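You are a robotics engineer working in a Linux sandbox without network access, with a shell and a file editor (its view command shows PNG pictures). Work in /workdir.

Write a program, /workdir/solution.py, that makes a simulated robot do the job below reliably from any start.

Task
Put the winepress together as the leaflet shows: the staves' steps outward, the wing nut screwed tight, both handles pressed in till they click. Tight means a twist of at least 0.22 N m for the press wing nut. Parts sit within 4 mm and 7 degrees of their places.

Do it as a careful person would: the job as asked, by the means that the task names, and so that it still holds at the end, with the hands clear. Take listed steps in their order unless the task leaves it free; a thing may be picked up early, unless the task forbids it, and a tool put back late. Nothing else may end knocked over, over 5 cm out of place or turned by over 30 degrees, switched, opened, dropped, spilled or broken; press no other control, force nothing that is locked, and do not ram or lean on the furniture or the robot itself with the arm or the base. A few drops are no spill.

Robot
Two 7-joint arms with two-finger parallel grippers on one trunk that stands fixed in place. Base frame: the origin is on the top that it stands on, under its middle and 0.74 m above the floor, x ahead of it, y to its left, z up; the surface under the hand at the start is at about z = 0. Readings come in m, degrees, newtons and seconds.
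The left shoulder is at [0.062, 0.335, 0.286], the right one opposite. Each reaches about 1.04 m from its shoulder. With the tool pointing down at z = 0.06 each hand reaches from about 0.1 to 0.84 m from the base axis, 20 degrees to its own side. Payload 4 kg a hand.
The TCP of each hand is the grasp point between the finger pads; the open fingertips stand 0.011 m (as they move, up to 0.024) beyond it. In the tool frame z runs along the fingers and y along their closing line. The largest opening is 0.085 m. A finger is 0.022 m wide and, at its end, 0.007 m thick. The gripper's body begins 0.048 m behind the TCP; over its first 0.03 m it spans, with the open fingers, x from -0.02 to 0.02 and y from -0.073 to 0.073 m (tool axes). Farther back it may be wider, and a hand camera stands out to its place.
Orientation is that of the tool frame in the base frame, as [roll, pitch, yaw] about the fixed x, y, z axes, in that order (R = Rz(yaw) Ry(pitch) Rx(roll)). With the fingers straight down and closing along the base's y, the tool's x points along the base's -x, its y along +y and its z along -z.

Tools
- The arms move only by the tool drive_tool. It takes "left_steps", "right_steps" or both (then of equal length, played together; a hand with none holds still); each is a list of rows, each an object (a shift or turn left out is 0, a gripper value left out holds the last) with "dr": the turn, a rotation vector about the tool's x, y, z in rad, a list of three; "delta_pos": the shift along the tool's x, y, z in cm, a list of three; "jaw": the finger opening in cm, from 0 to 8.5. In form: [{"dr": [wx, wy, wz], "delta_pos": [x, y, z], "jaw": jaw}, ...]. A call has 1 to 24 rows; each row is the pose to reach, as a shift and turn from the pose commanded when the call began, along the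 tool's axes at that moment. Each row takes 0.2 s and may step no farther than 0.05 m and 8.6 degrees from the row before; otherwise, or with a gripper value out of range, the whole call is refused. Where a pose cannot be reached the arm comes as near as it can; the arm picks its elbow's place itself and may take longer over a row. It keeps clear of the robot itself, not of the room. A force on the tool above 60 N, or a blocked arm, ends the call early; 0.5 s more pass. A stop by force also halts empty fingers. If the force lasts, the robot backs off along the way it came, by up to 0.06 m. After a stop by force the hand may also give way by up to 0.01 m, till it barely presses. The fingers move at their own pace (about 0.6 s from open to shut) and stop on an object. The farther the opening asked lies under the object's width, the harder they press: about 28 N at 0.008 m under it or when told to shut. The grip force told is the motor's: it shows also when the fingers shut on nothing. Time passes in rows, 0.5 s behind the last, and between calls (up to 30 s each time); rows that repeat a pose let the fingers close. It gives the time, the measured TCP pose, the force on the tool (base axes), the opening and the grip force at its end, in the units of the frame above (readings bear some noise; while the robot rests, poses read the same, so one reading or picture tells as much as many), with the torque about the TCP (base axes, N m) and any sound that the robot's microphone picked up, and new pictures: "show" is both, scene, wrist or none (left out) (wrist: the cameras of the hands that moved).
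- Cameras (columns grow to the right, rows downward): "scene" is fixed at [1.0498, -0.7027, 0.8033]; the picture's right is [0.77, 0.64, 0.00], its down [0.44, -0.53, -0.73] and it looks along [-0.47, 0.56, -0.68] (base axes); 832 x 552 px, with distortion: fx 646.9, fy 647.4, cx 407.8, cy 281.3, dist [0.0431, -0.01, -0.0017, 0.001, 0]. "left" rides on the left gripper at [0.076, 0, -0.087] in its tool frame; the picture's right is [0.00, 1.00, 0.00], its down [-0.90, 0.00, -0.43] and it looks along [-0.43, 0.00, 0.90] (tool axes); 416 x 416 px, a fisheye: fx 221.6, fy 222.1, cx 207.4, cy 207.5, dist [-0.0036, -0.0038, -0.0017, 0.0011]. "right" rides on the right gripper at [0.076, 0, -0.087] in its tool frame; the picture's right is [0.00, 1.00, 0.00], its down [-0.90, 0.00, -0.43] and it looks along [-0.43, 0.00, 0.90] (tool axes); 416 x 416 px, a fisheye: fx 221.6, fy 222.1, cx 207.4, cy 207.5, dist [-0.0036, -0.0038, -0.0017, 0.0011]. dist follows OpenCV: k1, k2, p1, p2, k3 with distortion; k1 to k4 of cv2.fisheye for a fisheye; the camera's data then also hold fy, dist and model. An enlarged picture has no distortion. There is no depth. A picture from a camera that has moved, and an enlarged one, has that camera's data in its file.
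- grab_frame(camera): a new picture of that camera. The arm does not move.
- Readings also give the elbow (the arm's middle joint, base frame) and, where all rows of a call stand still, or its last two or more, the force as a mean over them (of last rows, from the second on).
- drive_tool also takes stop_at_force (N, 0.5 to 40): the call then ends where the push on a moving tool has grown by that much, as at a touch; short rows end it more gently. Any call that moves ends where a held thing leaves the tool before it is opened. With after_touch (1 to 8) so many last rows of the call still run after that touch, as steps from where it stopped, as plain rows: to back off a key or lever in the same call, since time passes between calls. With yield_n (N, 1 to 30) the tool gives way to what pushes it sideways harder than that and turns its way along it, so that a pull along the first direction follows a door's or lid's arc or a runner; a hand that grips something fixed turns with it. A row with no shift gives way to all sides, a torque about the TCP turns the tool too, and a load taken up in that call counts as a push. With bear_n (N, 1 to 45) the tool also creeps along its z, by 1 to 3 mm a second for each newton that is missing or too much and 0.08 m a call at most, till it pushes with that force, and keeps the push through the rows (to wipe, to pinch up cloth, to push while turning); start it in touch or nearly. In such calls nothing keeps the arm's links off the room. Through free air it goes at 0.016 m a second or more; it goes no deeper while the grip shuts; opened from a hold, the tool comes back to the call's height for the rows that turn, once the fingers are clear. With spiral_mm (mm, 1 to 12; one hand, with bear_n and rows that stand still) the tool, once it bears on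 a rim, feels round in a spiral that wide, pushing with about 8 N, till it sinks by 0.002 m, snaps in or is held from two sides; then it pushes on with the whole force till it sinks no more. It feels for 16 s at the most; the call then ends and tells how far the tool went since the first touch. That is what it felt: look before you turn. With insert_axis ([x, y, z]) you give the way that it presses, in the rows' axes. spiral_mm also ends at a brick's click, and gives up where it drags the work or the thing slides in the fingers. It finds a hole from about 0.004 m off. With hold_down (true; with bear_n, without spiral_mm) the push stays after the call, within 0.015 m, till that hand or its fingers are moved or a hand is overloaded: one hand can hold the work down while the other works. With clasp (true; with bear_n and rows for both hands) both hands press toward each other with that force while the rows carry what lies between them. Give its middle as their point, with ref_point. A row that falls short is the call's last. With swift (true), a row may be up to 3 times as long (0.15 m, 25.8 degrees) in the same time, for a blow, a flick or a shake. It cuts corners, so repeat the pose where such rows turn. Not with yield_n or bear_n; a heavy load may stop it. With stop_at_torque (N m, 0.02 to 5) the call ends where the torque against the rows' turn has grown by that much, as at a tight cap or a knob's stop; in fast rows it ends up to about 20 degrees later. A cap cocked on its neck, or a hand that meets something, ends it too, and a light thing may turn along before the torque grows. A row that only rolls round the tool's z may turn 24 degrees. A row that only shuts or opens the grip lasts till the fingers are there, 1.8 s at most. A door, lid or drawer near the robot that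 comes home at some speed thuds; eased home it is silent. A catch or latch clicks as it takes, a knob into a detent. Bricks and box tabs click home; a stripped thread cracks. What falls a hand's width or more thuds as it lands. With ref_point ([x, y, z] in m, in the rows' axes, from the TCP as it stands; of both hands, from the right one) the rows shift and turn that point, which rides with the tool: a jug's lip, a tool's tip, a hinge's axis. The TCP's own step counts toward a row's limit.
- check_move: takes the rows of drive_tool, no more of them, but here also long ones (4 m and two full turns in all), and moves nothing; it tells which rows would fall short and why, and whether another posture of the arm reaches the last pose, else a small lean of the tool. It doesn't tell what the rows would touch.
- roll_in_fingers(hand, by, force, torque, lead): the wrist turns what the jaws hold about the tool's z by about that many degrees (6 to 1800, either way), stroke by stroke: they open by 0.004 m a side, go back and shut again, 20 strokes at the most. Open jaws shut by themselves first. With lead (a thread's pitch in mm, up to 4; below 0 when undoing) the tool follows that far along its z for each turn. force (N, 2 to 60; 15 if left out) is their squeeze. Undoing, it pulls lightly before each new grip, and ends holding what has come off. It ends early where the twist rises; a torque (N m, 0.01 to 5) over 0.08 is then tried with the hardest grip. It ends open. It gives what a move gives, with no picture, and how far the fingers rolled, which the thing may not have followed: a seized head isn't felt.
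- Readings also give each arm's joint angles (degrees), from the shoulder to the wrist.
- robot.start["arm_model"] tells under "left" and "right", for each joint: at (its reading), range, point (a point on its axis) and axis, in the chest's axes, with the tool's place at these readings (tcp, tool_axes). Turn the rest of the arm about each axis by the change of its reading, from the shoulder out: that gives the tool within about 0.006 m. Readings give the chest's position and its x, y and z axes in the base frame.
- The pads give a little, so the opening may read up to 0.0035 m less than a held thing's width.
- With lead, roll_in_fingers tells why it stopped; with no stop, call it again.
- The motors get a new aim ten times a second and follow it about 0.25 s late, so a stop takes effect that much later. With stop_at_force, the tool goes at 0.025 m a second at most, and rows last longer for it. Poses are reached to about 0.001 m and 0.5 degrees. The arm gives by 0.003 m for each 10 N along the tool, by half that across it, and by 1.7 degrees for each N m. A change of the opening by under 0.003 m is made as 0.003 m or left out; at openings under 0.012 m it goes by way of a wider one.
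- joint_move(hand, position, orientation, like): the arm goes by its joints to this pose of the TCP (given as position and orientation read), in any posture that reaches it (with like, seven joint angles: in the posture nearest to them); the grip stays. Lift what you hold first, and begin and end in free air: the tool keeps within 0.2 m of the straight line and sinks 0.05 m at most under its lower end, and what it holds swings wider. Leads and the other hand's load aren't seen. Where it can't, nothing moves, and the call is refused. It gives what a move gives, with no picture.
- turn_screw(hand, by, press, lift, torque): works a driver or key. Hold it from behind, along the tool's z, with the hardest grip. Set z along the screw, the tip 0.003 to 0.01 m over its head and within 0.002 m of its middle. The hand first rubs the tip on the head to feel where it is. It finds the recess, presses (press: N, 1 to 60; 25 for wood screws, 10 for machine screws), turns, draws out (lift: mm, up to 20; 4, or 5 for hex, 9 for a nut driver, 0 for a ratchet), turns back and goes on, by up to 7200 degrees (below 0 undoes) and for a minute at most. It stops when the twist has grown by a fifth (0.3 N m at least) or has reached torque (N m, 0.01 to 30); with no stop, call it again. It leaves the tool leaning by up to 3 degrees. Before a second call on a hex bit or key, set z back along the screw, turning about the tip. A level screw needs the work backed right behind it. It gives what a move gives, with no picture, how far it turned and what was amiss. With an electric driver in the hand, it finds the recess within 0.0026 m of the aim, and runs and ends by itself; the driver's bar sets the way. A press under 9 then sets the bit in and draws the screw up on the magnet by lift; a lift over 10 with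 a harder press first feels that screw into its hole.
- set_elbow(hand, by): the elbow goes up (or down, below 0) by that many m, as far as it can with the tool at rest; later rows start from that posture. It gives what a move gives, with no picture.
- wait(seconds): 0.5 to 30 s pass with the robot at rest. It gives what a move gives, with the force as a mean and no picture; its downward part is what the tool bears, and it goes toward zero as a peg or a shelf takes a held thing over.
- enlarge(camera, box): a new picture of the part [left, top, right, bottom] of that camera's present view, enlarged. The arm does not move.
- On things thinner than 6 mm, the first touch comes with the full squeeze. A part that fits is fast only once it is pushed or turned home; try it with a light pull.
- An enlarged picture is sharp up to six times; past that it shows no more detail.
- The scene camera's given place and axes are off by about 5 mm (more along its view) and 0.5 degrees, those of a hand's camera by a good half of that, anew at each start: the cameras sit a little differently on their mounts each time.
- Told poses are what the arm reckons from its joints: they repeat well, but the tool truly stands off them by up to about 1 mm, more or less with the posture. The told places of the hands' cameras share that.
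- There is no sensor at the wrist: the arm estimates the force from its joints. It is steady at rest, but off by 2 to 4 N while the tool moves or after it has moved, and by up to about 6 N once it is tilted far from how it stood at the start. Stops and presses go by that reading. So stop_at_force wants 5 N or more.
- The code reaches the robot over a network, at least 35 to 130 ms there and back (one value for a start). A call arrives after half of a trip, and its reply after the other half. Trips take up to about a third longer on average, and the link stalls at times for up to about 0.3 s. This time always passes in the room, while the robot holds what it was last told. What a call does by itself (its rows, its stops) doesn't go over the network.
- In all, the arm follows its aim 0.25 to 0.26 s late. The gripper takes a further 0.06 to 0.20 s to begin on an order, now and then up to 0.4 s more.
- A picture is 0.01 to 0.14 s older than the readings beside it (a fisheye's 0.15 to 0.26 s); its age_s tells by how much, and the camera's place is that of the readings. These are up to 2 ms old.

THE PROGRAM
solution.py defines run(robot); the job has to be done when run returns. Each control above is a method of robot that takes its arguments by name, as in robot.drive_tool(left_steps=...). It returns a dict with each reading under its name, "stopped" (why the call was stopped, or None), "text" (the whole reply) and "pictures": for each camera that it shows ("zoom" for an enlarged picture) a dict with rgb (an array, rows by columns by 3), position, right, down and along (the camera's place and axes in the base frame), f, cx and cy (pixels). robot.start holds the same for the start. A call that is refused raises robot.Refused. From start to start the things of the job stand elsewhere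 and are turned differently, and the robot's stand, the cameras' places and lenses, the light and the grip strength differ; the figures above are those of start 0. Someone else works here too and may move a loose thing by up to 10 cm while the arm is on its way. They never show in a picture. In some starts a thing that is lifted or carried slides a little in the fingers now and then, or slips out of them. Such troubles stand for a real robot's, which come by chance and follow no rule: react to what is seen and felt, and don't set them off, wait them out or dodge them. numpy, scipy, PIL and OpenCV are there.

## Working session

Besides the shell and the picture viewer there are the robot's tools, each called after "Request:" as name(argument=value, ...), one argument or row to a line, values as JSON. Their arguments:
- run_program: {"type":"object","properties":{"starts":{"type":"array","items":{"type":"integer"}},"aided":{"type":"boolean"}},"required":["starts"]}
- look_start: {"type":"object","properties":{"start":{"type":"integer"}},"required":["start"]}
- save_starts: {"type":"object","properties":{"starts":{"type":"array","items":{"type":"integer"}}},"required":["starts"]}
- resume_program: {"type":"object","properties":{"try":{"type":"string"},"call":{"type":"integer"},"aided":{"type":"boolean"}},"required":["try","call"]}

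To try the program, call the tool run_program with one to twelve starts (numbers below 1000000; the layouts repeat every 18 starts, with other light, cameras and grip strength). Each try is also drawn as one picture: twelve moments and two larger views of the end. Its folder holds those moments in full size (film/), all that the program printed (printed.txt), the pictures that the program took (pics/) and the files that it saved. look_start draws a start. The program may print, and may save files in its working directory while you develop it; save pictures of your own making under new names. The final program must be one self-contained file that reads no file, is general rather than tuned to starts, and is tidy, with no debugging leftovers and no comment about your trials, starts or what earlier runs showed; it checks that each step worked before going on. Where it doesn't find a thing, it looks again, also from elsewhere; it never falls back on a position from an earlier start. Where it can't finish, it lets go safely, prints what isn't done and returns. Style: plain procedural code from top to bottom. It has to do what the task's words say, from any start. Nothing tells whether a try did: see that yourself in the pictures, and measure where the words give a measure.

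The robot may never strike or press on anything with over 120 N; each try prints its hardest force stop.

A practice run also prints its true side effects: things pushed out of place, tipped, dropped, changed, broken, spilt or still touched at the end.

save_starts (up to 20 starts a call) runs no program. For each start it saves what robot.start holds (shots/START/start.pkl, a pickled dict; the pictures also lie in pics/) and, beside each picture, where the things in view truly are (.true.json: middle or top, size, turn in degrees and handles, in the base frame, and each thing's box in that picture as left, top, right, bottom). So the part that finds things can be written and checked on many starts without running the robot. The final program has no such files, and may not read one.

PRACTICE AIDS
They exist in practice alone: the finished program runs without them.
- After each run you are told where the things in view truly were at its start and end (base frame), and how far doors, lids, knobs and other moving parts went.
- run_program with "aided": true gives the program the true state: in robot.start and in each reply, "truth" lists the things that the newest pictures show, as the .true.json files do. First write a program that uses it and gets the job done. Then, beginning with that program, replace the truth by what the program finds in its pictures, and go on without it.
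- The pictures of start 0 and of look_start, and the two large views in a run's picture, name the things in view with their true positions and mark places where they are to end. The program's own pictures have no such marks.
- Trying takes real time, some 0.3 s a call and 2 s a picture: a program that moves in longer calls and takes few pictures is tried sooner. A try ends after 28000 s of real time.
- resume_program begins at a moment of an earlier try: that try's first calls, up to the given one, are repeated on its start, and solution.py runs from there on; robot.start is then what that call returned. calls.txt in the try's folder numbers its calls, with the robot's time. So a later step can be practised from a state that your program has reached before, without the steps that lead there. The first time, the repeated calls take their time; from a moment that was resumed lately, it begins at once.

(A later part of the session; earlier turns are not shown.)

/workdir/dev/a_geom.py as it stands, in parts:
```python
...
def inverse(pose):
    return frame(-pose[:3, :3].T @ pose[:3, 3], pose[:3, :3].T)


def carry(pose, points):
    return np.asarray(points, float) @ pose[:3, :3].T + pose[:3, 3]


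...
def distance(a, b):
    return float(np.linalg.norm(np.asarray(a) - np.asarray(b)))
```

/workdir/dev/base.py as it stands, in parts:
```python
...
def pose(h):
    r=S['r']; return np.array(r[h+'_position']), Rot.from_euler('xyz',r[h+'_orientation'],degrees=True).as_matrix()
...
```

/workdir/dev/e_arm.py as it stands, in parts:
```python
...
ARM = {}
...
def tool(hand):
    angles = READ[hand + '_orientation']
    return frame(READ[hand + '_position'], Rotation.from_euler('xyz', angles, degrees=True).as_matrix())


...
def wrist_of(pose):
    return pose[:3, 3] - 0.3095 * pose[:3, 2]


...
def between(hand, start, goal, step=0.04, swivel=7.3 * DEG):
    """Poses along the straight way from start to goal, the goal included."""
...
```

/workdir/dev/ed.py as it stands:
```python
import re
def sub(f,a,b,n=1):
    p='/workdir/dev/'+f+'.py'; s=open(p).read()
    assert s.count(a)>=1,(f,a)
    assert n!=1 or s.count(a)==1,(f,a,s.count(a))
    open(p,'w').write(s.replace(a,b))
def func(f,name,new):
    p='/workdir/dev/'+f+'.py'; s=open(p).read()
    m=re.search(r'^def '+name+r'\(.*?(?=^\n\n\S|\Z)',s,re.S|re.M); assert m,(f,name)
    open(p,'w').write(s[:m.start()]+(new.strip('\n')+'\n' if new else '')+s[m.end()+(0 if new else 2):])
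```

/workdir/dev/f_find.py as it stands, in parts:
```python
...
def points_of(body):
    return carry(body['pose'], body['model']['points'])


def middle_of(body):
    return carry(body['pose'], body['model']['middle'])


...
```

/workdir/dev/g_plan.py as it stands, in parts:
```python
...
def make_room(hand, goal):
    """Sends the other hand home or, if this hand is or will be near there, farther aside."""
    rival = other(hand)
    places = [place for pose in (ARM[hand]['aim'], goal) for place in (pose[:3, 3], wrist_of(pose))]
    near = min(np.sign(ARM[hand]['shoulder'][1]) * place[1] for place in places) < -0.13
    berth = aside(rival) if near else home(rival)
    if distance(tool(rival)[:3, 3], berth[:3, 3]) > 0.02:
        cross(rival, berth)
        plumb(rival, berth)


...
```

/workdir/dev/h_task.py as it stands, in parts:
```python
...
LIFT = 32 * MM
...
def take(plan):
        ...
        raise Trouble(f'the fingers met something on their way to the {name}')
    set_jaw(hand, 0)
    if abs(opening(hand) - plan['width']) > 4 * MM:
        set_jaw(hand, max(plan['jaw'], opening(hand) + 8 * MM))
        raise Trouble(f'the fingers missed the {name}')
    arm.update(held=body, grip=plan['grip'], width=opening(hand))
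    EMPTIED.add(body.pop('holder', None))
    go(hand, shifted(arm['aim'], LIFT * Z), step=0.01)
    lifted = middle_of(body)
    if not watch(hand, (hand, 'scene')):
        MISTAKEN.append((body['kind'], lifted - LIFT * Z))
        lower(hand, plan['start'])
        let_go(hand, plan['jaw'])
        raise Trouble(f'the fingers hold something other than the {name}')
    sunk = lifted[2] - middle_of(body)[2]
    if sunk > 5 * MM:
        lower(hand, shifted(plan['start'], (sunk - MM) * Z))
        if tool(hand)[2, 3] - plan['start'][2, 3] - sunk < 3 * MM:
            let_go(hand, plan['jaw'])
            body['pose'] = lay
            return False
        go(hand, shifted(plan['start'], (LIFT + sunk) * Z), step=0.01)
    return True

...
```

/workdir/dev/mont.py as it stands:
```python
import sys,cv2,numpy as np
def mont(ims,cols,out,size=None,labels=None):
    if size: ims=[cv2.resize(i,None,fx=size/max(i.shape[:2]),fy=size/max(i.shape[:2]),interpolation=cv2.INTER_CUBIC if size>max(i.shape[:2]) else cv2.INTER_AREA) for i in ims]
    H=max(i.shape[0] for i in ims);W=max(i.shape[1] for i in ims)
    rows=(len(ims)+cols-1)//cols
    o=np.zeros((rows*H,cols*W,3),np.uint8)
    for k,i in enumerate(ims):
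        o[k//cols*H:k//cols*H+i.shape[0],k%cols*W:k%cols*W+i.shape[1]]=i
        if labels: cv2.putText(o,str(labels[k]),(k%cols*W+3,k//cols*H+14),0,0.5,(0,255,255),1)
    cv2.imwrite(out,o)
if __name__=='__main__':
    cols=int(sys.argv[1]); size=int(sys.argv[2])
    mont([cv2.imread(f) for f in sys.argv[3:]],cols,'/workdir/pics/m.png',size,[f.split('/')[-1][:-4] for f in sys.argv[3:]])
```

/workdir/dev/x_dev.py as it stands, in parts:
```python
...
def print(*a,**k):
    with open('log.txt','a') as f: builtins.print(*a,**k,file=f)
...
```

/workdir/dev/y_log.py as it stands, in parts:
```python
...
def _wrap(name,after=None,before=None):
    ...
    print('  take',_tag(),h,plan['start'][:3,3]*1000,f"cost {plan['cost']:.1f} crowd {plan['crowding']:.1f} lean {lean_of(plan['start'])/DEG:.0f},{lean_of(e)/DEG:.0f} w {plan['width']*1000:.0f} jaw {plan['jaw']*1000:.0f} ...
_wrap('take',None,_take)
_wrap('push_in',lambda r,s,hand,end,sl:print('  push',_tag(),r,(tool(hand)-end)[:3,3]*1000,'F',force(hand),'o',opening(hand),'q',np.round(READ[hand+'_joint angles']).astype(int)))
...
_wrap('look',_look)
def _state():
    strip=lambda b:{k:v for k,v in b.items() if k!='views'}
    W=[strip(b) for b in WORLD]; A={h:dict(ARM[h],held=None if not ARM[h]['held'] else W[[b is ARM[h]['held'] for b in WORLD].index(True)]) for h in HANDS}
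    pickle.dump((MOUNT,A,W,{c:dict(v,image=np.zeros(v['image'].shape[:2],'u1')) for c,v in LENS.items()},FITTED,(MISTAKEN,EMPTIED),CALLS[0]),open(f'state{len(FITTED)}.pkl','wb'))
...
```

```bash
cd /workdir; cat > /tmp/e.py <<'EOF'
exec(open('/workdir/dev/ed.py').read())
sub('g_plan','''    places = [place for pose in (ARM[hand]['aim'], goal) for place in (pose[:3, 3], wrist_of(pose))]
    near = min(np.sign(ARM[hand]['shoulder'][1]) * place[1] for place in places) < -0.13
''','''    way = [ARM[hand]['aim']] + between(hand, ARM[hand]['aim'], goal)
    places = np.vstack([carry(pose, [(0, 0, 0), (0.04, 0, -0.1), (0, 0, -0.31)]) for pose in way])
    near = (places[:, 1] * np.sign(ARM[rival]['shoulder'][1])).max() > 0.16
''')
sub('h_task',"    lifted = middle_of(body)\n","    pinched = carry(inverse(arm['grip']), 0.018 * Z)\n")
sub('h_task',"lifted - LIFT * Z))","middle_of(body) - LIFT * Z))")
sub('h_task',"    sunk = lifted[2] - middle_of(body)[2]\n","    sunk = (carry(tool(hand), 0.018 * Z) - carry(body['pose'], pinched))[2]\n")
sub('y_log',"_wrap('take',None,_take)","_wrap('take',lambda r,s,p:r or print('  PUT BACK'),_take)")
sub('y_log',"def _state():","""def _go(r,s,hand,*g,**k):
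    if ARM[hand]['held'] and g and sys._getframe(2).f_code.co_name=='cross': LEGS.append(f"{distance(s[:2,3],tool(hand)[:2,3])*1000:.0f}@{points_of(ARM[hand]['held'])[:,2].min()*1000:.0f}")
LEGS=[]
_wrap('go',_go,lambda hand,*g,**k:tool(hand))
_wrap('cross',lambda r,s,*a:LEGS and print('  legs',*[l for l in LEGS if int(l.split('@')[0])>3]),lambda *a:LEGS.clear())
def _state():""")
EOF
python3 /tmp/e.py; sed -i 's/RELAY"/RELAY|PUT BACK"/' dev/sm; dev/mk
```

```text
2044 lines
```

Request:
run_program(
  starts=[7,10,13,17],
  aided=true,
)

```text
start 7: the program ran to its end; ended at 1176 s after 791 calls; force stops 0; side effects: none; picture: runs/026_start7/film.png
truly, at the start (base frame, m): winepress stand middle [0.434, -0.01, 0.088], turned 81.0 degrees; oak stave middle [0.585, -0.417, 0.058], turned 0.0 degrees; oak stave middle [0.585, -0.361, 0.058], turned 0.0 degrees; oak stave middle [0.585, -0.305, 0.058], turned 0.0 degrees; oak stave middle [0.585, -0.249, 0.058], turned 0.0 degrees; oak stave middle [0.585, -0.193, 0.058], turned 0.0 degrees; oak stave middle [0.515, -0.417, 0.058], turned 0.0 degrees; oak stave middle [0.515, -0.361, 0.058], turned 0.0 degrees; oak stave middle [0.515, -0.305, 0.058], turned 0.0 degrees; oak stave middle [0.515, -0.249, 0.058], turned 0.0 degrees; oak stave middle [0.515, -0.193, 0.058], turned 0.0 degrees; press plate middle [0.36, -0.381, 0.031], turned -29.0 degrees; press block middle [0.415, -0.285, 0.021], turned 90.0 degrees; press block middle [0.406, -0.18, 0.021], turned -21.0 degrees; thrust collar middle [0.313, -0.223, 0.013], turned -116.0 degrees; wide hoop middle [0.545, 0.22, 0.015], turned 90.0 degrees
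truly, at the end (base frame, m): winepress stand middle [0.434, -0.01, 0.088], turned 81.0 degrees; oak stave middle [0.386, -0.048, 0.086], turned -135.0 degrees; oak stave middle [0.371, -0.017, 0.086], turned -171.0 degrees; oak stave middle [0.416, -0.063, 0.086], turned -100.0 degrees; oak stave middle [0.45, -0.058, 0.086], turned -64.0 degrees; oak stave middle [0.434, 0.046, 0.086], turned 82.0 degrees; oak stave middle [0.465, 0.03, 0.086], turned 46.0 degrees; oak stave middle [0.376, 0.017, 0.086], turned 153.0 degrees; oak stave middle [0.401, 0.041, 0.086], turned 117.0 degrees; oak stave middle [0.475, -0.034, 0.086], turned -27.0 degrees; oak stave middle [0.481, 0.0, 0.086], turned 9.0 degrees; press plate middle [0.426, -0.009, 0.077], turned 23.0 degrees; press block middle [0.426, -0.009, 0.136], turned 81.0 degrees; press block middle [0.425, -0.008, 0.111], turned 81.0 degrees; thrust collar middle [0.426, -0.009, 0.153], turned -168.0 degrees; wide hoop middle [0.426, -0.009, 0.083], turned 80.0 degrees

start 10: the program ran to its end; ended at 1463 s after 1022 calls; force stops 0; side effects: none; picture: runs/026_start10/film.png
truly, at the start (base frame, m): winepress stand middle [0.58, -0.033, 0.088], turned -179.0 degrees; oak stave middle [0.635, -0.417, 0.058], turned 0.0 degrees; oak stave middle [0.635, -0.361, 0.058], turned 0.0 degrees; oak stave middle [0.635, -0.305, 0.058], turned 0.0 degrees; oak stave middle [0.635, -0.249, 0.058], turned 0.0 degrees; oak stave middle [0.635, -0.193, 0.058], turned 0.0 degrees; oak stave middle [0.565, -0.417, 0.058], turned 0.0 degrees; oak stave middle [0.565, -0.361, 0.058], turned 0.0 degrees; oak stave middle [0.565, -0.305, 0.058], turned 0.0 degrees; oak stave middle [0.565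, -0.249, 0.058], turned 0.0 degrees; oak stave middle [0.565, -0.193, 0.058], turned 0.0 degrees; press plate middle [0.407, -0.378, 0.031], turned 23.0 degrees; press block middle [0.465, -0.285, 0.021], turned 90.0 degrees; press block middle [0.422, -0.157, 0.019], turned 158.0 degrees; thrust collar middle [0.374, -0.277, 0.013], turned -88.0 degrees; wide hoop middle [0.6, 0.232, 0.015], turned -94.0 degrees
truly, at the end (base frame, m): winepress stand middle [0.58, -0.033, 0.088], turned -180.0 degrees; oak stave middle [0.525, -0.042, 0.086], turned 180.0 degrees; oak stave middle [0.563, -0.095, 0.086], turned -107.0 degrees; oak stave middle [0.563, 0.011, 0.086], turned 108.0 degrees; oak stave middle [0.598, -0.094, 0.086], turned -72.0 degrees; oak stave middle [0.597, 0.011, 0.086], turned 73.0 degrees; oak stave middle [0.625, -0.009, 0.086], turned 37.0 degrees; oak stave middle [0.535, -0.009, 0.086], turned 144.0 degrees; oak stave middle [0.535, -0.075, 0.086], turned -144.0 degrees; oak stave middle [0.625, -0.074, 0.086], turned -35.0 degrees; oak stave middle [0.636, -0.041, 0.086], turned 0.0 degrees; press plate middle [0.581, -0.042, 0.077], turned 60.0 degrees; press block middle [0.58, -0.042, 0.111], turned 179.0 degrees; press block middle [0.581, -0.042, 0.136], turned 89.0 degrees; thrust collar middle [0.58, -0.042, 0.153], turned -27.0 degrees; wide hoop middle [0.58, -0.042, 0.083], turned 0.0 degrees

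start 13: the program ran to its end; ended at 1042 s after 745 calls; force stops 0; side effects: none; picture: runs/026_start13/film.png
truly, at the start (base frame, m): winepress stand middle [0.609, -0.052, 0.088], turned 82.0 degrees; oak stave middle [0.685, -0.467, 0.058], turned 0.0 degrees; oak stave middle [0.685, -0.411, 0.058], turned 0.0 degrees; oak stave middle [0.685, -0.355, 0.058], turned 0.0 degrees; oak stave middle [0.685, -0.299, 0.058], turned 0.0 degrees; oak stave middle [0.685, -0.243, 0.058], turned 0.0 degrees; oak stave middle [0.615, -0.467, 0.058], turned 0.0 degrees; oak stave middle [0.615, -0.411, 0.058], turned 0.0 degrees; oak stave middle [0.615, -0.355, 0.058], turned 0.0 degrees; oak stave middle [0.615, -0.299, 0.058], turned 0.0 degrees; oak stave middle [0.615, -0.243, 0.058], turned 0.0 degrees; press plate middle [0.482, -0.464, 0.031], turned -92.0 degrees; press block middle [0.497, -0.351, 0.021], turned -171.0 degrees; press block middle [0.515, -0.257, 0.021], turned 90.0 degrees; thrust collar middle [0.418, -0.344, 0.013], turned 68.0 degrees; wide hoop middle [0.67, 0.232, 0.015], turned 132.0 degrees
truly, at the end (base frame, m): winepress stand middle [0.609, -0.052, 0.088], turned 82.0 degrees; oak stave middle [0.546, -0.06, 0.086], turned -170.0 degrees; oak stave middle [0.551, -0.026, 0.086], turned 154.0 degrees; oak stave middle [0.575, -0.001, 0.086], turned 118.0 degrees; oak stave middle [0.609, 0.004, 0.086], turned 82.0 degrees; oak stave middle [0.639, -0.011, 0.086], turned 45.0 degrees; oak stave middle [0.562, -0.09, 0.086], turned -133.0 degrees; oak stave middle [0.593, -0.106, 0.086], turned -99.0 degrees; oak stave middle [0.627, -0.1, 0.086], turned -62.0 degrees; oak stave middle [0.651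, -0.076, 0.086], turned -26.0 degrees; oak stave middle [0.655, -0.041, 0.086], turned 11.0 degrees; press plate middle [0.601, -0.05, 0.077], turned -63.0 degrees; press block middle [0.601, -0.051, 0.136], turned 172.0 degrees; press block middle [0.601, -0.051, 0.111], turned 82.0 degrees; thrust collar middle [0.601, -0.051, 0.153], turned 107.0 degrees; wide hoop middle [0.6, -0.051, 0.083], turned 81.0 degrees

start 17: the program ran to its end; ended at 1132 s after 790 calls; force stops 0; side effects: none; picture: runs/026_start17/film.png
truly, at the start (base frame, m): winepress stand middle [0.559, 0.026, 0.088], turned -157.0 degrees; oak stave middle [0.635, -0.367, 0.058], turned 0.0 degrees; oak stave middle [0.635, -0.311, 0.058], turned 0.0 degrees; oak stave middle [0.635, -0.255, 0.058], turned 0.0 degrees; oak stave middle [0.635, -0.199, 0.058], turned 0.0 degrees; oak stave middle [0.635, -0.143, 0.058], turned 0.0 degrees; oak stave middle [0.565, -0.367, 0.058], turned 0.0 degrees; oak stave middle [0.565, -0.311, 0.058], turned 0.0 degrees; oak stave middle [0.565, -0.255, 0.058], turned 0.0 degrees; oak stave middle [0.565, -0.199, 0.058], turned 0.0 degrees; oak stave middle [0.565, -0.143, 0.058], turned 0.0 degrees; press plate middle [0.437, -0.358, 0.031], turned -140.0 degrees; press block middle [0.439, -0.244, 0.021], turned 82.0 degrees; press block middle [0.465, -0.157, 0.021], turned 90.0 degrees; thrust collar middle [0.31, -0.224, 0.005], turned 104.0 degrees; wide hoop middle [0.595, 0.27, 0.015], turned 90.0 degrees
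truly, at the end (base frame, m): winepress stand middle [0.559, 0.026, 0.088], turned -157.0 degrees; oak stave middle [0.511, -0.004, 0.086], turned -158.0 degrees; oak stave middle [0.508, 0.031, 0.086], turned 166.0 degrees; oak stave middle [0.526, 0.06, 0.086], turned 131.0 degrees; oak stave middle [0.558, 0.073, 0.086], turned 95.0 degrees; oak stave middle [0.591, 0.066, 0.086], turned 59.0 degrees; oak stave middle [0.533, -0.03, 0.086], turned -121.0 degrees; oak stave middle [0.567, -0.037, 0.086], turned -86.0 degrees; oak stave middle [0.598, -0.024, 0.086], turned -49.0 degrees; oak stave middle [0.616, 0.005, 0.086], turned -13.0 degrees; oak stave middle [0.613, 0.039, 0.086], turned 22.0 degrees; press plate middle [0.562, 0.018, 0.077], turned -102.0 degrees; press block middle [0.563, 0.018, 0.136], turned 112.0 degrees; press block middle [0.562, 0.018, 0.111], turned 112.0 degrees; thrust collar middle [0.562, 0.019, 0.153], turned -147.0 degrees; wide hoop middle [0.562, 0.018, 0.083], turned -158.0 degrees
```

```bash
cd /workdir; dev/sm 026; cat > dev/slides <<'EOF'
#!/usr/bin/env python3
import re,glob,sys,numpy as np
for f in sorted(glob.glob(f'/workdir/runs/{sys.argv[1]}_*/log.txt')):
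    part=''
    for l in open(f):
        if l.startswith('=='): part=l.split('[')[0]
        if l.startswith('  watch'):
            a=re.findall(r'\[([^\]]*)\]',l); d=np.array(a[1].split(),float); r=np.array(a[2].split(),float)
            s=[float(x) for x in re.findall(r'=([0-9.]+)/',l)]
            if abs(d).max()>3.5 or abs(r[1])>5 or min(s)<.75: print(f[14:26],part,l[7:140].strip())
EOF
chmod +x dev/slides; dev/slides 026; grep -h legs runs/026_start10/log.txt | tr -d '\n' | sed 's/  legs/ |/g'; python3 dev/mont.py 2 830 runs/026_start{7,10,13,17}/final.jpg
```

```text
#### 026_start10 1 spirals; sight min 0.71; tighten True 0.58
== 4 stave [205s #148 546r]
  PUT BACK
Trying again: the stave has turned in the fingers.
Trying again: the stave sat awry in the fingers.
== 6 stave [387s #269 1013r]
Trying again: the stave slipped out of the fingers.
== 9 stave [543s #381 1386r]
  take [551s #384 1409r] right [ 542.02 -145.73   28.94] cost 11.9 crowd 0.0 lean 30,30 w 24 jaw 36 RELAY
  take [599s #408 1531r] left [611.57 261.09  33.93] cost 6.9 crowd 0.0 lean 53,38 w 24 jaw 36 RELAY
== 10 wide [671s #458 1676r]
Trying again: the wide hoop slipped out of the fingers.
Trying again: the wide hoop is not where it was seen.
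Trying again: the fingers missed the wide hoop.
== 17 handle [1315s #901 3801r]
Trying again: the handle slipped out of the fingers.
== 18 handle [1411s #976 4089r]
END [1462s #1019 4286r] 19 stand [581.86 -41.57   0.  ] [  -0.    -0.  -179.5]
#### 026_start13 1 spirals; sight min 0.82; tighten True 0.67
== 18 handle [981s #695 3113r]
END [1042s #742 3270r] 19 stand [598.25 -52.09  -0.  ] [ 0.    0.   81.83]
#### 026_start17 1 spirals; sight min 0.87; tighten True 0.73
== 15 collar [572s #436 1449r]
Trying again: the thrust collar slipped out of the fingers.
== 17 handle [985s #679 3020r]
Trying again: the handle is not where it was seen.
== 18 handle [1066s #744 3240r]
END [1131s #787 3435r] 19 stand [563.03  19.07  -0.  ] [  -0.    -0.  -157.6]
#### 026_start7 3 spirals; sight min 0.84; tighten True 0.7
== 17 handle [913s #637 2755r]
Trying again: the handle is not where it was seen.
  take [966s #668 2909r] left [371.2  199.82  36.38] cost 3.4 crowd 0.0 lean 0,2 w 22 jaw 34 RELAY
== 18 handle [1054s #724 3138r]
  take [1074s #727 3203r] left [483.83 128.36  36.45] cost 3.2 crowd 0.0 lean 0,2 w 22 jaw 34 RELAY
END [1176s #788 3441r] 19 stand [423.97  -8.09   0.  ] [ 0.    0.   80.72]
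026_start10/ == 4 stave  [220s #158 579r] [ 0.03  1.31 11.97] [-1.24  1.06 -0.23] st [0. 0.] 0.0 stave=0.96/319
026_start10/ == 4 stave  [243s #178 648r] [ 3.59  4.33 -6.61] [ -0.92   0.76 177.29] st [-0.09  0.69] -0.1 stave=0.84/281 stand=0.82/1563
026_start10/ == 4 stave  [253s #187 677r] [-0.34 -4.6   3.32] [   0.12    0.33 -177.5 ] st [0. 0.] 0.0 stave=0.93/271
026_start10/ == 6 stave  [478s #323 1238r] [ 3.73  0.53 -2.14] [-0.02  0.51  2.09] st [ 0.32 -0.11] -0.0 stave=0.96/261 stand=0.89/2031
026_start10/ == 13 block  [945s #660 2361r] [2.07 1.27 4.42] [ 0.18  3.35 -0.08] st [-0.32  0.22] 0.0 block=0.89/239 stand=0.86/2084
026_start13/ == 8 stave  [329s #260 874r] [-0.23  3.91 -0.63] [-0.68  0.74  0.56] st [-0.55  0.12] -0.1 stave=0.98/213 stand=0.89/2133
026_start13/ == 8 stave  [354s #271 961r] [-6.07  0.97 -0.44] [ 0.12 -3.67 -4.59] st [0.43 0.4 ] -0.0 stave=0.93/301 stand=0.89/2475
026_start13/ == 12 plate  [488s #379 1280r] [-0.1  -1.19 -0.21] [ 0.02 -0.08 -0.  ] st [0.18 0.9 ] 0.1 plate=0.92/267 stand=0.73/1911
026_start13/ == 14 block  [550s #432 1442r] [ 0.67 -0.12 -1.49] [0.53 0.81 0.69] st [-0.44 -0.19] 0.1 block=0.87/184 stand=0.74/2133
026_start13/ == 15 collar  [580s #459 1521r] [ 1.47 -1.63 -1.  ] [-0.24  1.01  0.01] st [-0.05  0.71] 0.2 collar=0.98/128 stand=0.74/2292
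026_start17/ == 5 stave  [267s #190 708r] [ 3.7   0.83 -2.54] [-0.1   0.27  1.64] st [0.29 0.24] -0.1 stave=0.95/267 stand=0.85/1848
026_start17/ == 10 wide  [428s #316 1090r] [-1.22  0.13  6.79] [ 0.54 -4.38 -0.81] st [0.38 0.67] -0.1 wide=0.89/495 stand=0.83/2457
026_start17/ == 18 handle  [1092s #754 3294r] [ 4.72 -1.28 -0.54] [-0.17  3.78 -0.2 ] st [0. 0.] 0.0 handle=0.47/44
026_start17/ == 18 handle  [1103s #762 3328r] [-4.48  1.65 -1.05] [ 0.11 -8.36  0.48] st [-0.02 -0.14] -0.2 handle=0.93/107 stand=0.87/1763
026_start7/l == 5 stave  [256s #186 683r] [-0.49 -0.7   4.83] [-0.47 -0.65  0.16] st [0.46 0.21] -0.0 stave=0.94/280 stand=0.90/1666
 | 410@130 | 147@72 19@161 | 112@69 93@190 | 93@42 94@147 | 219@128 100@189 | 344@195 | 134@310 | 187@71 12@146 | 98@42 66@146 | 193@39 140@68 17@159 | 205@41 74@147 | 264@39 125@159 | 415@204 | 162@29 91@136 199@143 | 112@72 21@147 | 90@71 215@192 | 285@85 152@189 | 217@55 91@160 72@189 | 134@38 84@158 51@188 | 89@79 104@202 | 139@40 88@145 86@190 | 318@41 94@176 56@190 | 167@40 83@190 | 139@42 87@177 69@191
```

View /workdir/pics/m.png

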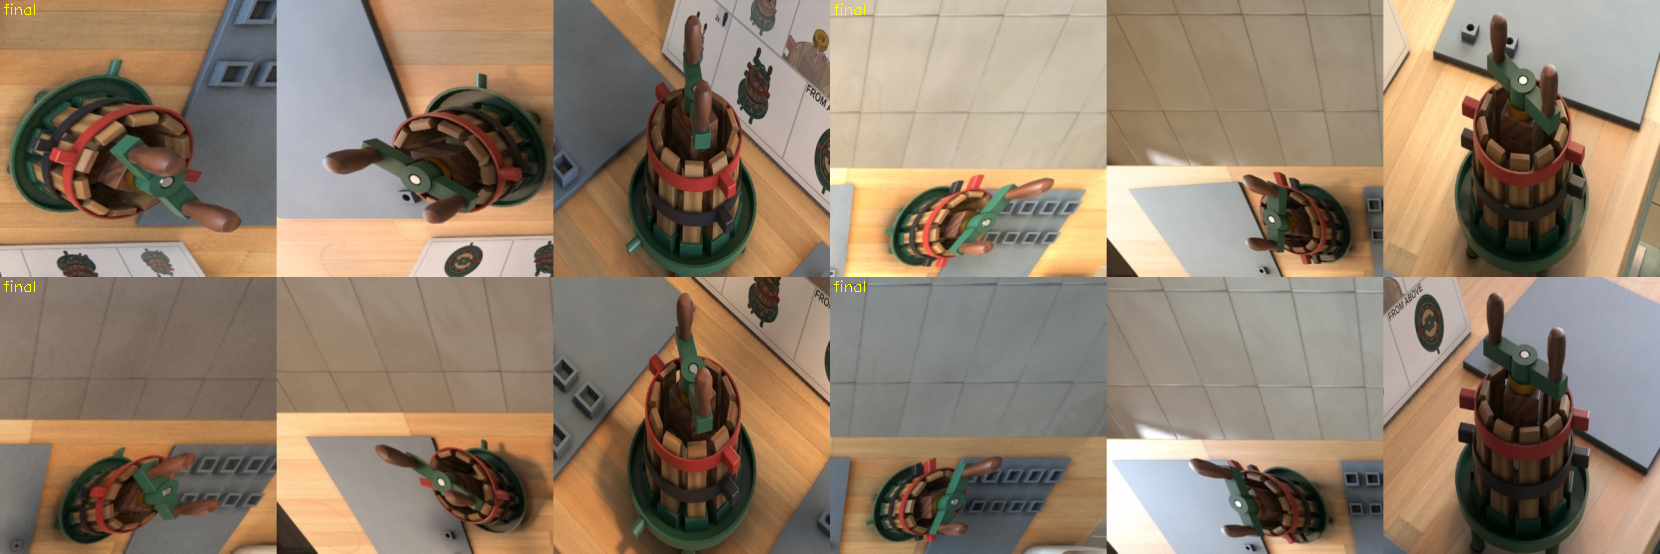

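```bash
cd /workdir; ls dev runs | head -80; wc -l dev/*.py; cat dev/mk
```

```text
dev:
a_geom.py
an.py
b_shapes.py
ba.py
base.py
big.pkl
build.py
c_parts.py
cal0.pkl
cal1.pkl
cals.pkl
d_fit.py
e_arm.py
ed.py
f_find.py
g_plan.py
h_task.py
lib.py
m1.py
m2.py
m3.py
meas.py
mk
mont.py
rect.py
s1.pkl
s2.pkl
s3.pkl
s4.pkl
s5.pkl
s6.pkl
s7.pkl
slides
sm
world0.pkl
world1.pkl
world10.pkl
world11.pkl
world13.pkl
world14.pkl
world16.pkl
world17.pkl
world2.pkl
world3.pkl
world4.pkl
world5.pkl
world6.pkl
world7.pkl
world8.pkl
world9.pkl
x1.py
x10.py
x11.py
x12.py
x2.py
x3.py
x4.py
x5.py
x6.py
x7.py
x8.py
x9.py
x_dev.py
y_log.py

runs:
002_start0
003_start0
004_start0
005_start0
006_start0
007_start0
008_start0
009_start0
010_start0
011_start0
012_start0
013_start0
014_start0
    90 dev/a_geom.py
    11 dev/an.py
   138 dev/b_shapes.py
    38 dev/ba.py
    40 dev/base.py
     5 dev/build.py
   151 dev/c_parts.py
   208 dev/d_fit.py
   252 dev/e_arm.py
    10 dev/ed.py
   433 dev/f_find.py
   238 dev/g_plan.py
   411 dev/h_task.py
    36 dev/lib.py
    22 dev/m1.py
    20 dev/m2.py
    37 dev/m3.py
   112 dev/meas.py
    13 dev/mont.py
    19 dev/rect.py
    16 dev/x1.py
    42 dev/x10.py
    15 dev/x11.py
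    34 dev/x12.py
    24 dev/x2.py
    22 dev/x3.py
    26 dev/x4.py
    22 dev/x5.py
    21 dev/x6.py
    17 dev/x7.py
    24 dev/x8.py
    22 dev/x9.py
    32 dev/x_dev.py
    91 dev/y_log.py
  2692 total
#!/bin/bash
cd /workdir
if [ "$1" = final ]; then python3 dev/build.py a_geom b_shapes c_parts d_fit e_arm f_find g_plan h_task
else python3 dev/build.py a_geom b_shapes c_parts d_fit e_arm f_find g_plan h_task x_dev y_log
[ -n "$1" ] && echo "RESUME='/workdir/runs/$1.pkl'" >> solution.py; fi
python3 -m pyflakes solution.py 2>/dev/null | head; true
```

```bash
cd /workdir; cat dev/a_geom.py dev/b_shapes.py dev/c_parts.py
```

```text
"""Assembles the winepress kit: staves, hoops, plate, blocks, collar, wing nut and handles.

Lengths are in metres, angles in radians unless a name says degrees, poses are 4 x 4 matrices.
Parts are found by matching edge models of them to the camera pictures.
"""
import functools
import re

import cv2
import numpy as np
from scipy.spatial.transform import Rotation

X, Y, Z = np.eye(3)
MM = 0.001
DEG = np.pi / 180


# ---------------------------------------------------------------- poses

def frame(position=(0, 0, 0), rotation=None):
    pose = np.eye(4)
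    pose[:3, 3] = position
    if rotation is not None:
        pose[:3, :3] = rotation
    return pose


def turn(vector):
    return Rotation.from_rotvec(np.asarray(vector, float)).as_matrix()


def turn_vector(rotation):
    return Rotation.from_matrix(rotation[:3, :3]).as_rotvec()


def upright(position, yaw=0.0):
    return frame(position, turn(Z * yaw))


def inverse(pose):
    return frame(-pose[:3, :3].T @ pose[:3, 3], pose[:3, :3].T)


def carry(pose, points):
    return np.asarray(points, float) @ pose[:3, :3].T + pose[:3, 3]


def shifted(pose, shift):
    return frame(pose[:3, 3] + shift, pose[:3, :3])


def unit(vector):
    vector = np.asarray(vector, float)
    return vector / np.maximum(np.linalg.norm(vector, axis=-1, keepdims=True), 1e-12)


def wrap(angle, period=2 * np.pi):
    return (angle + period / 2) % period - period / 2


def heading(vector):
    return float(np.arctan2(vector[1], vector[0]))


def level(angle):
    return np.array([np.cos(angle), np.sin(angle), 0.0])


def yaw_of(pose):
    return heading(pose[:3, 0])


def angle_between(a, b):
    return float(np.arccos(np.clip(unit(a) @ unit(b), -1, 1)))


def tilt_of(pose):
    return angle_between(pose[:3, 2], Z)


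def swing(a, b):
    """The shortest turn that takes direction a to direction b."""
    axis = np.cross(a, b)
    if np.linalg.norm(axis) < 1e-9:
        axis = np.cross(a, X if abs(unit(a)[0]) < 0.9 else Y)
    return turn(unit(axis) * angle_between(a, b))


def distance(a, b):
    return float(np.linalg.norm(np.asarray(a) - np.asarray(b)))


# ---------------------------------------------------------------- edge models
# A model holds edge samples (point and tangent), turned profiles whose outline depends on the
# view, and convex solids that hide what is behind them. Its sizes are given in millimetres.

def line(a, b, step=3.0):
    a, b = np.array(a, float), np.array(b, float)
    count = max(1, int(round(distance(a, b) / step)) - 1)
    points = a + np.outer(np.arange(1, count + 1) / (count + 1), b - a)
    return np.hstack([points * MM, np.tile(unit(b - a), (count, 1))])


def path(points, step=3.0):
    return np.vstack([line(a, b, step) for a, b in zip(points[:-1], points[1:])])


def rectangle(x0, x1, y0, y1, z, step=3.0):
    return path([(x0, y0, z), (x1, y0, z), (x1, y1, z), (x0, y1, z), (x0, y0, z)], step)


def circle(radius, z, count, x=0.0):
    a = (np.arange(count) + 0.5) * 2 * np.pi / count
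    points = np.column_stack([x + radius * np.cos(a), radius * np.sin(a), np.full(count, z)])
    return np.hstack([points * MM, np.column_stack([-np.sin(a), np.cos(a), 0 * a])])


def spun(edges, angle):
    return np.hstack([edges[:, :3] @ turn(Z * angle).T, edges[:, 3:] @ turn(Z * angle).T])


def box(x0, x1, y0, y1, z0, z1, pose=np.eye(4)):
    middle = np.array([x0 + x1, y0 + y1, z0 + z1]) * MM / 2
    half = np.abs([x1 - x0, y1 - y0, z1 - z0]) * MM / 2
    return dict(middle=carry(pose, middle), normals=np.vstack([pose[:3, :3].T, -pose[:3, :3].T]),
                reach=np.tile(half, 2), radius=np.linalg.norm(half))


def drum(radius, z0, z1, pose=np.eye(4), sides=16):
    normals = np.array([level(2 * np.pi * k / sides) for k in range(sides)] + [Z, -Z])
    side = radius * MM * np.cos(np.pi / sides)
    half = abs(z1 - z0) * MM / 2
    return dict(middle=carry(pose, Z * (z0 + z1) * MM / 2), normals=normals @ pose[:3, :3].T,
                reach=np.array([side] * sides + [half, half]), radius=np.hypot(radius * MM, half))


def ring_wall(inner, outer, z0, z1, pieces=20):
    half = inner * np.tan(np.pi / pieces)
    far = np.sqrt(outer ** 2 - half ** 2)
    return [box(inner, far, -half, half, z0, z1, upright((0, 0, 0), 2 * np.pi * k / pieces))
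            for k in range(pieces)]


def make_model(edges, solids, profiles=()):
    """profiles: pairs of (radius, height) points of a surface turned about the part's z."""
    rows = []
    for (r0, z0), (r1, z1) in profiles:
        samples = line((r0, 0, z0), (r1, 0, z1), 2.5)
        rows.append(samples[:, [0, 2, 3, 5]])
    edges = np.vstack(edges)
    turned = np.vstack(rows) if rows else np.zeros((0, 4))
    points = np.vstack([edges[:, :3]] + [circle(r / MM, z / MM, 8)[:, :3] for r, z in turned[:, :2]])
    middle = (points.min(0) + points.max(0)) / 2
    return dict(edges=edges, turned=turned, solids=list(solids), points=points, middle=middle,
                radius=np.linalg.norm(points - middle, axis=1).max())


def outline(model, eye):
    """Edge samples of a model as seen from eye, both in the part's own frame."""
    r, z, dr, dz = model['turned'].T
    if len(r) == 0:
        return model['edges']
    cosine = (r + (eye[2] - z) * dr / dz) / max(np.hypot(eye[0], eye[1]), 1e-9)
    keep = np.abs(cosine) < 0.9
    r, z, dr, dz, cosine = r[keep], z[keep], dr[keep], dz[keep], cosine[keep]
    rows = [model['edges']]
    for side in (1, -1):
        a = heading(eye) + side * np.arccos(cosine)
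        rows.append(np.column_stack([r * np.cos(a), r * np.sin(a), z, dr * np.cos(a), dr * np.sin(a), dz]))
    return np.vstack(rows)


def placed(solids, pose):
    return [dict(s, middle=carry(pose, s['middle']), normals=s['normals'] @ pose[:3, :3].T) for s in solids]


def joined(model, part, pose):
    """A model with a part fixed to it at a pose."""
    rotation = pose[:3, :3]
    edges = np.hstack([carry(pose, part['edges'][:, :3]), part['edges'][:, 3:] @ rotation.T])
    both = dict(model, edges=np.vstack([model['edges'], edges]), solids=model['solids'] + placed(part['solids'], pose),
                points=np.vstack([model['points'], carry(pose, part['points'])]))
    if np.hypot(*pose[:2, 3]) < 2 * MM:
        both['turned'] = np.vstack([model['turned'], part['turned'] + (0, pose[2, 3], 0, 0)])
    both['radius'] = np.linalg.norm(both['points'] - model['middle'], axis=1).max()
    return both


def hidden(points, eye, solids, slack=0.4 * MM):
    """Which points have a solid, shrunk by slack, between them and the eye."""
    covered = np.zeros(len(points), bool)
    if not solids or not len(points):
        return covered
    rays = points - eye
    length = np.linalg.norm(rays, axis=1)
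    rays = rays / length[:, None]
    middles = np.array([s['middle'] for s in solids]) - eye
    radii = np.array([s['radius'] for s in solids]) - min(slack, 0)
    along = rays @ middles.T
    near = ((middles ** 2).sum(1) - along ** 2 < radii ** 2) & (along < length[:, None] + radii)
    for k in np.flatnonzero(near.any(0)):
        solid, index = solids[k], np.flatnonzero(near[:, k] & ~covered)
        slope = rays[index] @ solid['normals'].T
        slope[np.abs(slope) < 1e-9] = 1e-9
        cut = (solid['reach'] - slack + solid['normals'] @ middles[k]) / slope
        enter = np.where(slope < 0, cut, 0).max(1)
        leave = np.where(slope > 0, cut, length[index, None]).min(1)
        covered[index[enter < np.minimum(leave, length[index])]] = True
    return covered


def gap(points, solids, most=0.03):
    """How near the points come to the solids, up to most; below 0 they are inside one."""
    if not solids:
        return most
    middles = np.array([s['middle'] for s in solids])
    outside = np.maximum(0, np.maximum(points.min(0) - middles, middles - points.max(0)))
    bounds = np.linalg.norm(outside, axis=1) - [s['radius'] for s in solids]
    for k in np.argsort(bounds):
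        if bounds[k] > most:
            break
        solid = solids[k]
        beyond = (points - solid['middle']) @ solid['normals'].T - solid['reach']
        least = beyond.max(1).min()
        if 0 < least < most and len(solid['reach']) == 6:
            least = np.linalg.norm(np.maximum(beyond, 0), axis=1).min()
        most = min(most, least)
    return most


# ---------------------------------------------------------------- the kit and the hand
# A part's origin is the middle of its underside; a handle's is the tip of its peg.

SOCKET_RADIUS, SOCKET_FLOOR, SOCKET_TOP, SPINDLE_TOP = 55.45 * MM, 36 * MM, 54.3 * MM, 176.4 * MM
STAVE_TOP, MAT_TOP = 136 * MM, 8 * MM
HOLDERS = [(x, 56 * k) for x in (55, 125) for k in range(-2, 3)]
NAME = dict(stave='stave', wide='wide hoop', narrow='narrow hoop', plate='press plate', block='press block',
            collar='thrust collar', nut='wing nut', handle='handle')
HANDLE_PROFILE = [(4.3, 0), (4.9, 1.5), (4.9, 11.2), (8.9, 11.8), (8.2, 17), (10.5, 31), (11, 44), (7.8, 51.5)]


def stand_model():
    socket = np.vstack([rectangle(46.8, 64.1, -12.1, 12.1, 54.3, 4),
                        path([(50, -15.4, 54.3), (67.6, -15.4, 54.3), (67.6, 15.4, 54.3), (50, 15.4, 54.3)], 4)])
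    edges = [circle(89.8, 48.4, 80), circle(86, 48.4, 80), circle(5.1, 176.4, 12)]
    solids = [drum(6.55, 54, 175), drum(49, 36, 54.3, sides=10), drum(88, 25, 36), drum(76, 0, 25)]
    for k in range(10):
        place = upright((0, 0, 0), k * 36 * DEG)
        edges.append(spun(socket, k * 36 * DEG))
        solids += [box(64.3, 67.6, -15.4, 15.4, 36, 54.3, place), box(46.8, 67.6, 12.3, 15.4, 36, 54.3, place),
                   box(46.8, 67.6, -15.4, -12.3, 36, 54.3, place)]
    return make_model(edges, solids + ring_wall(86, 90.5, 30, 48.4), [((6.55, 57), (6.55, 171))])


def spout_model():
    return make_model([circle(5.3, 14, 14)], [drum(5.3, -4, 14)], [((5.3, -1), (5.3, 15))])


def stave_model():
    side = [(-8.5, 0), (8.5, 0), (8.5, 39.8), (5.2, 39.8), (5.2, 78), (2.25, 78), (2.25, 92.5),
            (-1.8, 100), (-8.5, 100), (-8.5, 0)]
    edges = [path([(x, y, z) for x, z in side], 2.5) for y in (-12, 12)]
    edges += [line((x, -12, z), (x, 12, z), 2.5) for x, z in side[:-1]]
    return make_model(edges, [box(-8.5, x, -12, 12, 0, z) for x, z in side[2:8:2] + [side[7]]])


def walls(x0, x1, y0, y1, high):
    return ([box(x0 * s, x1 * s, -y1, y1, 0, high) for s in (1, -1)]
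            + [box(-x1, x1, y0 * s, y1 * s, 0, high) for s in (1, -1)])


def holder_model():
    return make_model([rectangle(-14, 14, -17.5, 17.5, 10, 7)], walls(9.6, 14, 13, 17.5, 10))


def cup_model():
    return dict(block_model(11, 9.5, 5.75), solids=walls(5, 11, 5, 11, 9.5))


def hoop_model(inner, outer, tip, half, high):
    lug = np.vstack([path([(outer + 1, -half, z), (tip, -half, z), (tip, half, z), (outer + 1, half, z)], 2)
                     for z in (0, high)])
    edges = [circle(r, z, 80) for r in (inner, outer) for z in (0, 14)] + [lug, spun(lug, np.pi)]
    lugs = [box(s * (inner + 1), s * tip, -half, half, 0, high) for s in (1, -1)]
    return make_model(edges, ring_wall(inner, outer, 0, 14, 30) + lugs)


def plate_model():
    edges = [circle(44, 12.6, 70), circle(44, 0, 70), circle(15, 45, 30), circle(6.9, 45, 20)]
    return make_model(edges, [drum(44, 0, 12.6), drum(15, 0, 45)], [((15, 14), (15, 45))])


def block_model(half, high, hole):
    edges = [rectangle(-half, half, -half, half, z, 2.5) for z in (0, high)] + [circle(hole, high, 20)]
    edges += [line((i * half, j * half, 0), (i * half, j * half, high), 2.5) for i in (1, -1) for j in (1, -1)]
    return make_model(edges, [box(-half, half, -half, half, 0, high)])


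def collar_model():
    return make_model([circle(19, 9, 50), circle(19, 0, 50), circle(8, 9, 24)], [drum(19, 0, 9)])


def nut_model():
    arm = np.vstack([path([(14, -9.65, z), (57.6, -9.65, z), (57.6, 9.65, z), (14, 9.65, z)], 2.5)
                     for z in (0, 15.8)] + [circle(5.1, 15.8, 16, 46)])
    edges = [arm, spun(arm, np.pi), circle(16, 18, 40), circle(6.6, 18, 20), circle(16, 0, 40)]
    return make_model(edges, [box(-57.6, 57.6, -9.65, 9.65, 0, 15.8), drum(16, 0, 18)], [((16, 0), (16, 18))])


def handle_model():
    edges = [circle(4.3, 0, 10), circle(8.9, 11.5, 20), circle(7.8, 51.5, 18)]
    solids = [drum(4.6, 0, 12), drum(8.2, 11.5, 51), drum(10.2, 30, 45)]
    pieces = list(zip(HANDLE_PROFILE[:-1], HANDLE_PROFILE[1:]))
    return make_model(edges, solids, pieces[1:2] + pieces[3:])


def mat_model(long, wide, fixture, places):
    mat = make_model([rectangle(-long, long, -wide, wide, 8, 8)], [box(-long, long, -wide, wide, -20, 8)])
    for x, y in places:
        mat = joined(mat, fixture, frame((x * MM, y * MM, MAT_TOP)))
    return mat


def leaflet_model():
    sheet = path([(0, -208, 10), (0, 208, 10), (-152, 208, 261), (-152, -208, 261), (0, -208, 10)], 10)
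    foot = [line((-15, y, 3), (-185, y, 3), 10) for y in (-208, 208)]
    slope = frame((0, 0, 10 * MM), turn(Y * -np.arctan2(152, 251)))
    return make_model([sheet] + foot, [box(-8, 0, -208, 208, 0, 294, slope), box(-190, 0, -208, 208, -20, 3)])


def tub_model():
    edges = [line((-115, s * 84, 70), (115, s * 84, 70), 8) for s in (1, -1)]
    edges += [line((s * 133, -66, 70), (s * 133, 66, 70), 8) for s in (1, -1)]
    return make_model(edges, [box(-133, 133, -84, 84, 0, 70), box(-110, 110, -70, 70, 0, 100)])


MODEL = dict(stand=stand_model(), spout=spout_model(), stave=stave_model(), plate=plate_model(),
             wide=hoop_model(63.9, 66.35, 86.7, 6.7, 13.4), narrow=hoop_model(60.8, 63.6, 83.3, 6.9, 14),
             block=block_model(21.75, 25, 7.45), collar=collar_model(), nut=nut_model(), handle=handle_model(),
             rack=mat_model(163, 139, holder_model(), HOLDERS),
             mat=mat_model(163, 148.5, cup_model(), [(-56, -105), (-121, -105)]),
             leaflet=leaflet_model(), tub=tub_model())


def fingertip(opening):
    """How far the fingertips stand beyond the TCP."""
    return 12 * MM + 0.93 * (np.sqrt((57.15 * MM) ** 2 - (opening / 2 - 4.9 * MM) ** 2) - 43.05 * MM)


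def hand_boxes(opening):
    """The gripper as boxes in the tool frame, from the pads to the camera."""
    u, t = opening / 2 / MM, fingertip(opening) / MM
    boxes = [box(-x, x, s * y0, s * y1, z0, z1) for x, y0, y1, z0, z1 in
             ((11, u, u + 6.5, t - 37.5, t), (8, u + 6.5, u + 13, t - 42, t - 6)) for s in (1, -1)]
    pins = np.array([(0, 12.7, -72), (0, u + 7.5, t - 43), (0, u + 26, t - 49), (0, 62 + 0.12 * u, -63 - 0.57 * u)])
    for side in (pins, pins * (1, -1, 1)):
        for a, b, x in zip(side[:-1], side[1:], (18, 15, 14)):
            boxes.append(box(-x, x, -7, 7, -4, distance(a, b) + 4, frame(a * MM, swing(Z, b - a))))
    return boxes + [box(-19, 19, -43, 43, -100, -47), box(-36, 36, -36, 36, -200, -100),
                    box(-42, 42, -42, 42, -340, -200), box(-56, -36, -17, 17, -118, -80),
                    box(35, 84, -45, 45, -162, -140), box(62, 99, -15, 15, -116, -80)]


def skin(boxes, step):
    """Points on the surfaces of boxes."""
    points = []
    for solid in boxes:
        axes = [np.linspace(-half, half, 2 + int(2 * half / step)) for half in solid['reach'][:3]]
        grid = np.stack(np.meshgrid(*axes, indexing='ij'), -1)
        outer = np.ones(grid.shape[:3], bool)
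        outer[1:-1, 1:-1, 1:-1] = False
        points.append(solid['middle'] + grid[outer] @ solid['normals'][:3])
    return np.vstack(points)


@functools.lru_cache(64)
def hand_points(opening):
    boxes = hand_boxes(opening)
    return np.vstack([skin(boxes[:4], 7 * MM), skin(boxes[4:11], 10 * MM), skin(boxes[11:], 25 * MM)])
```

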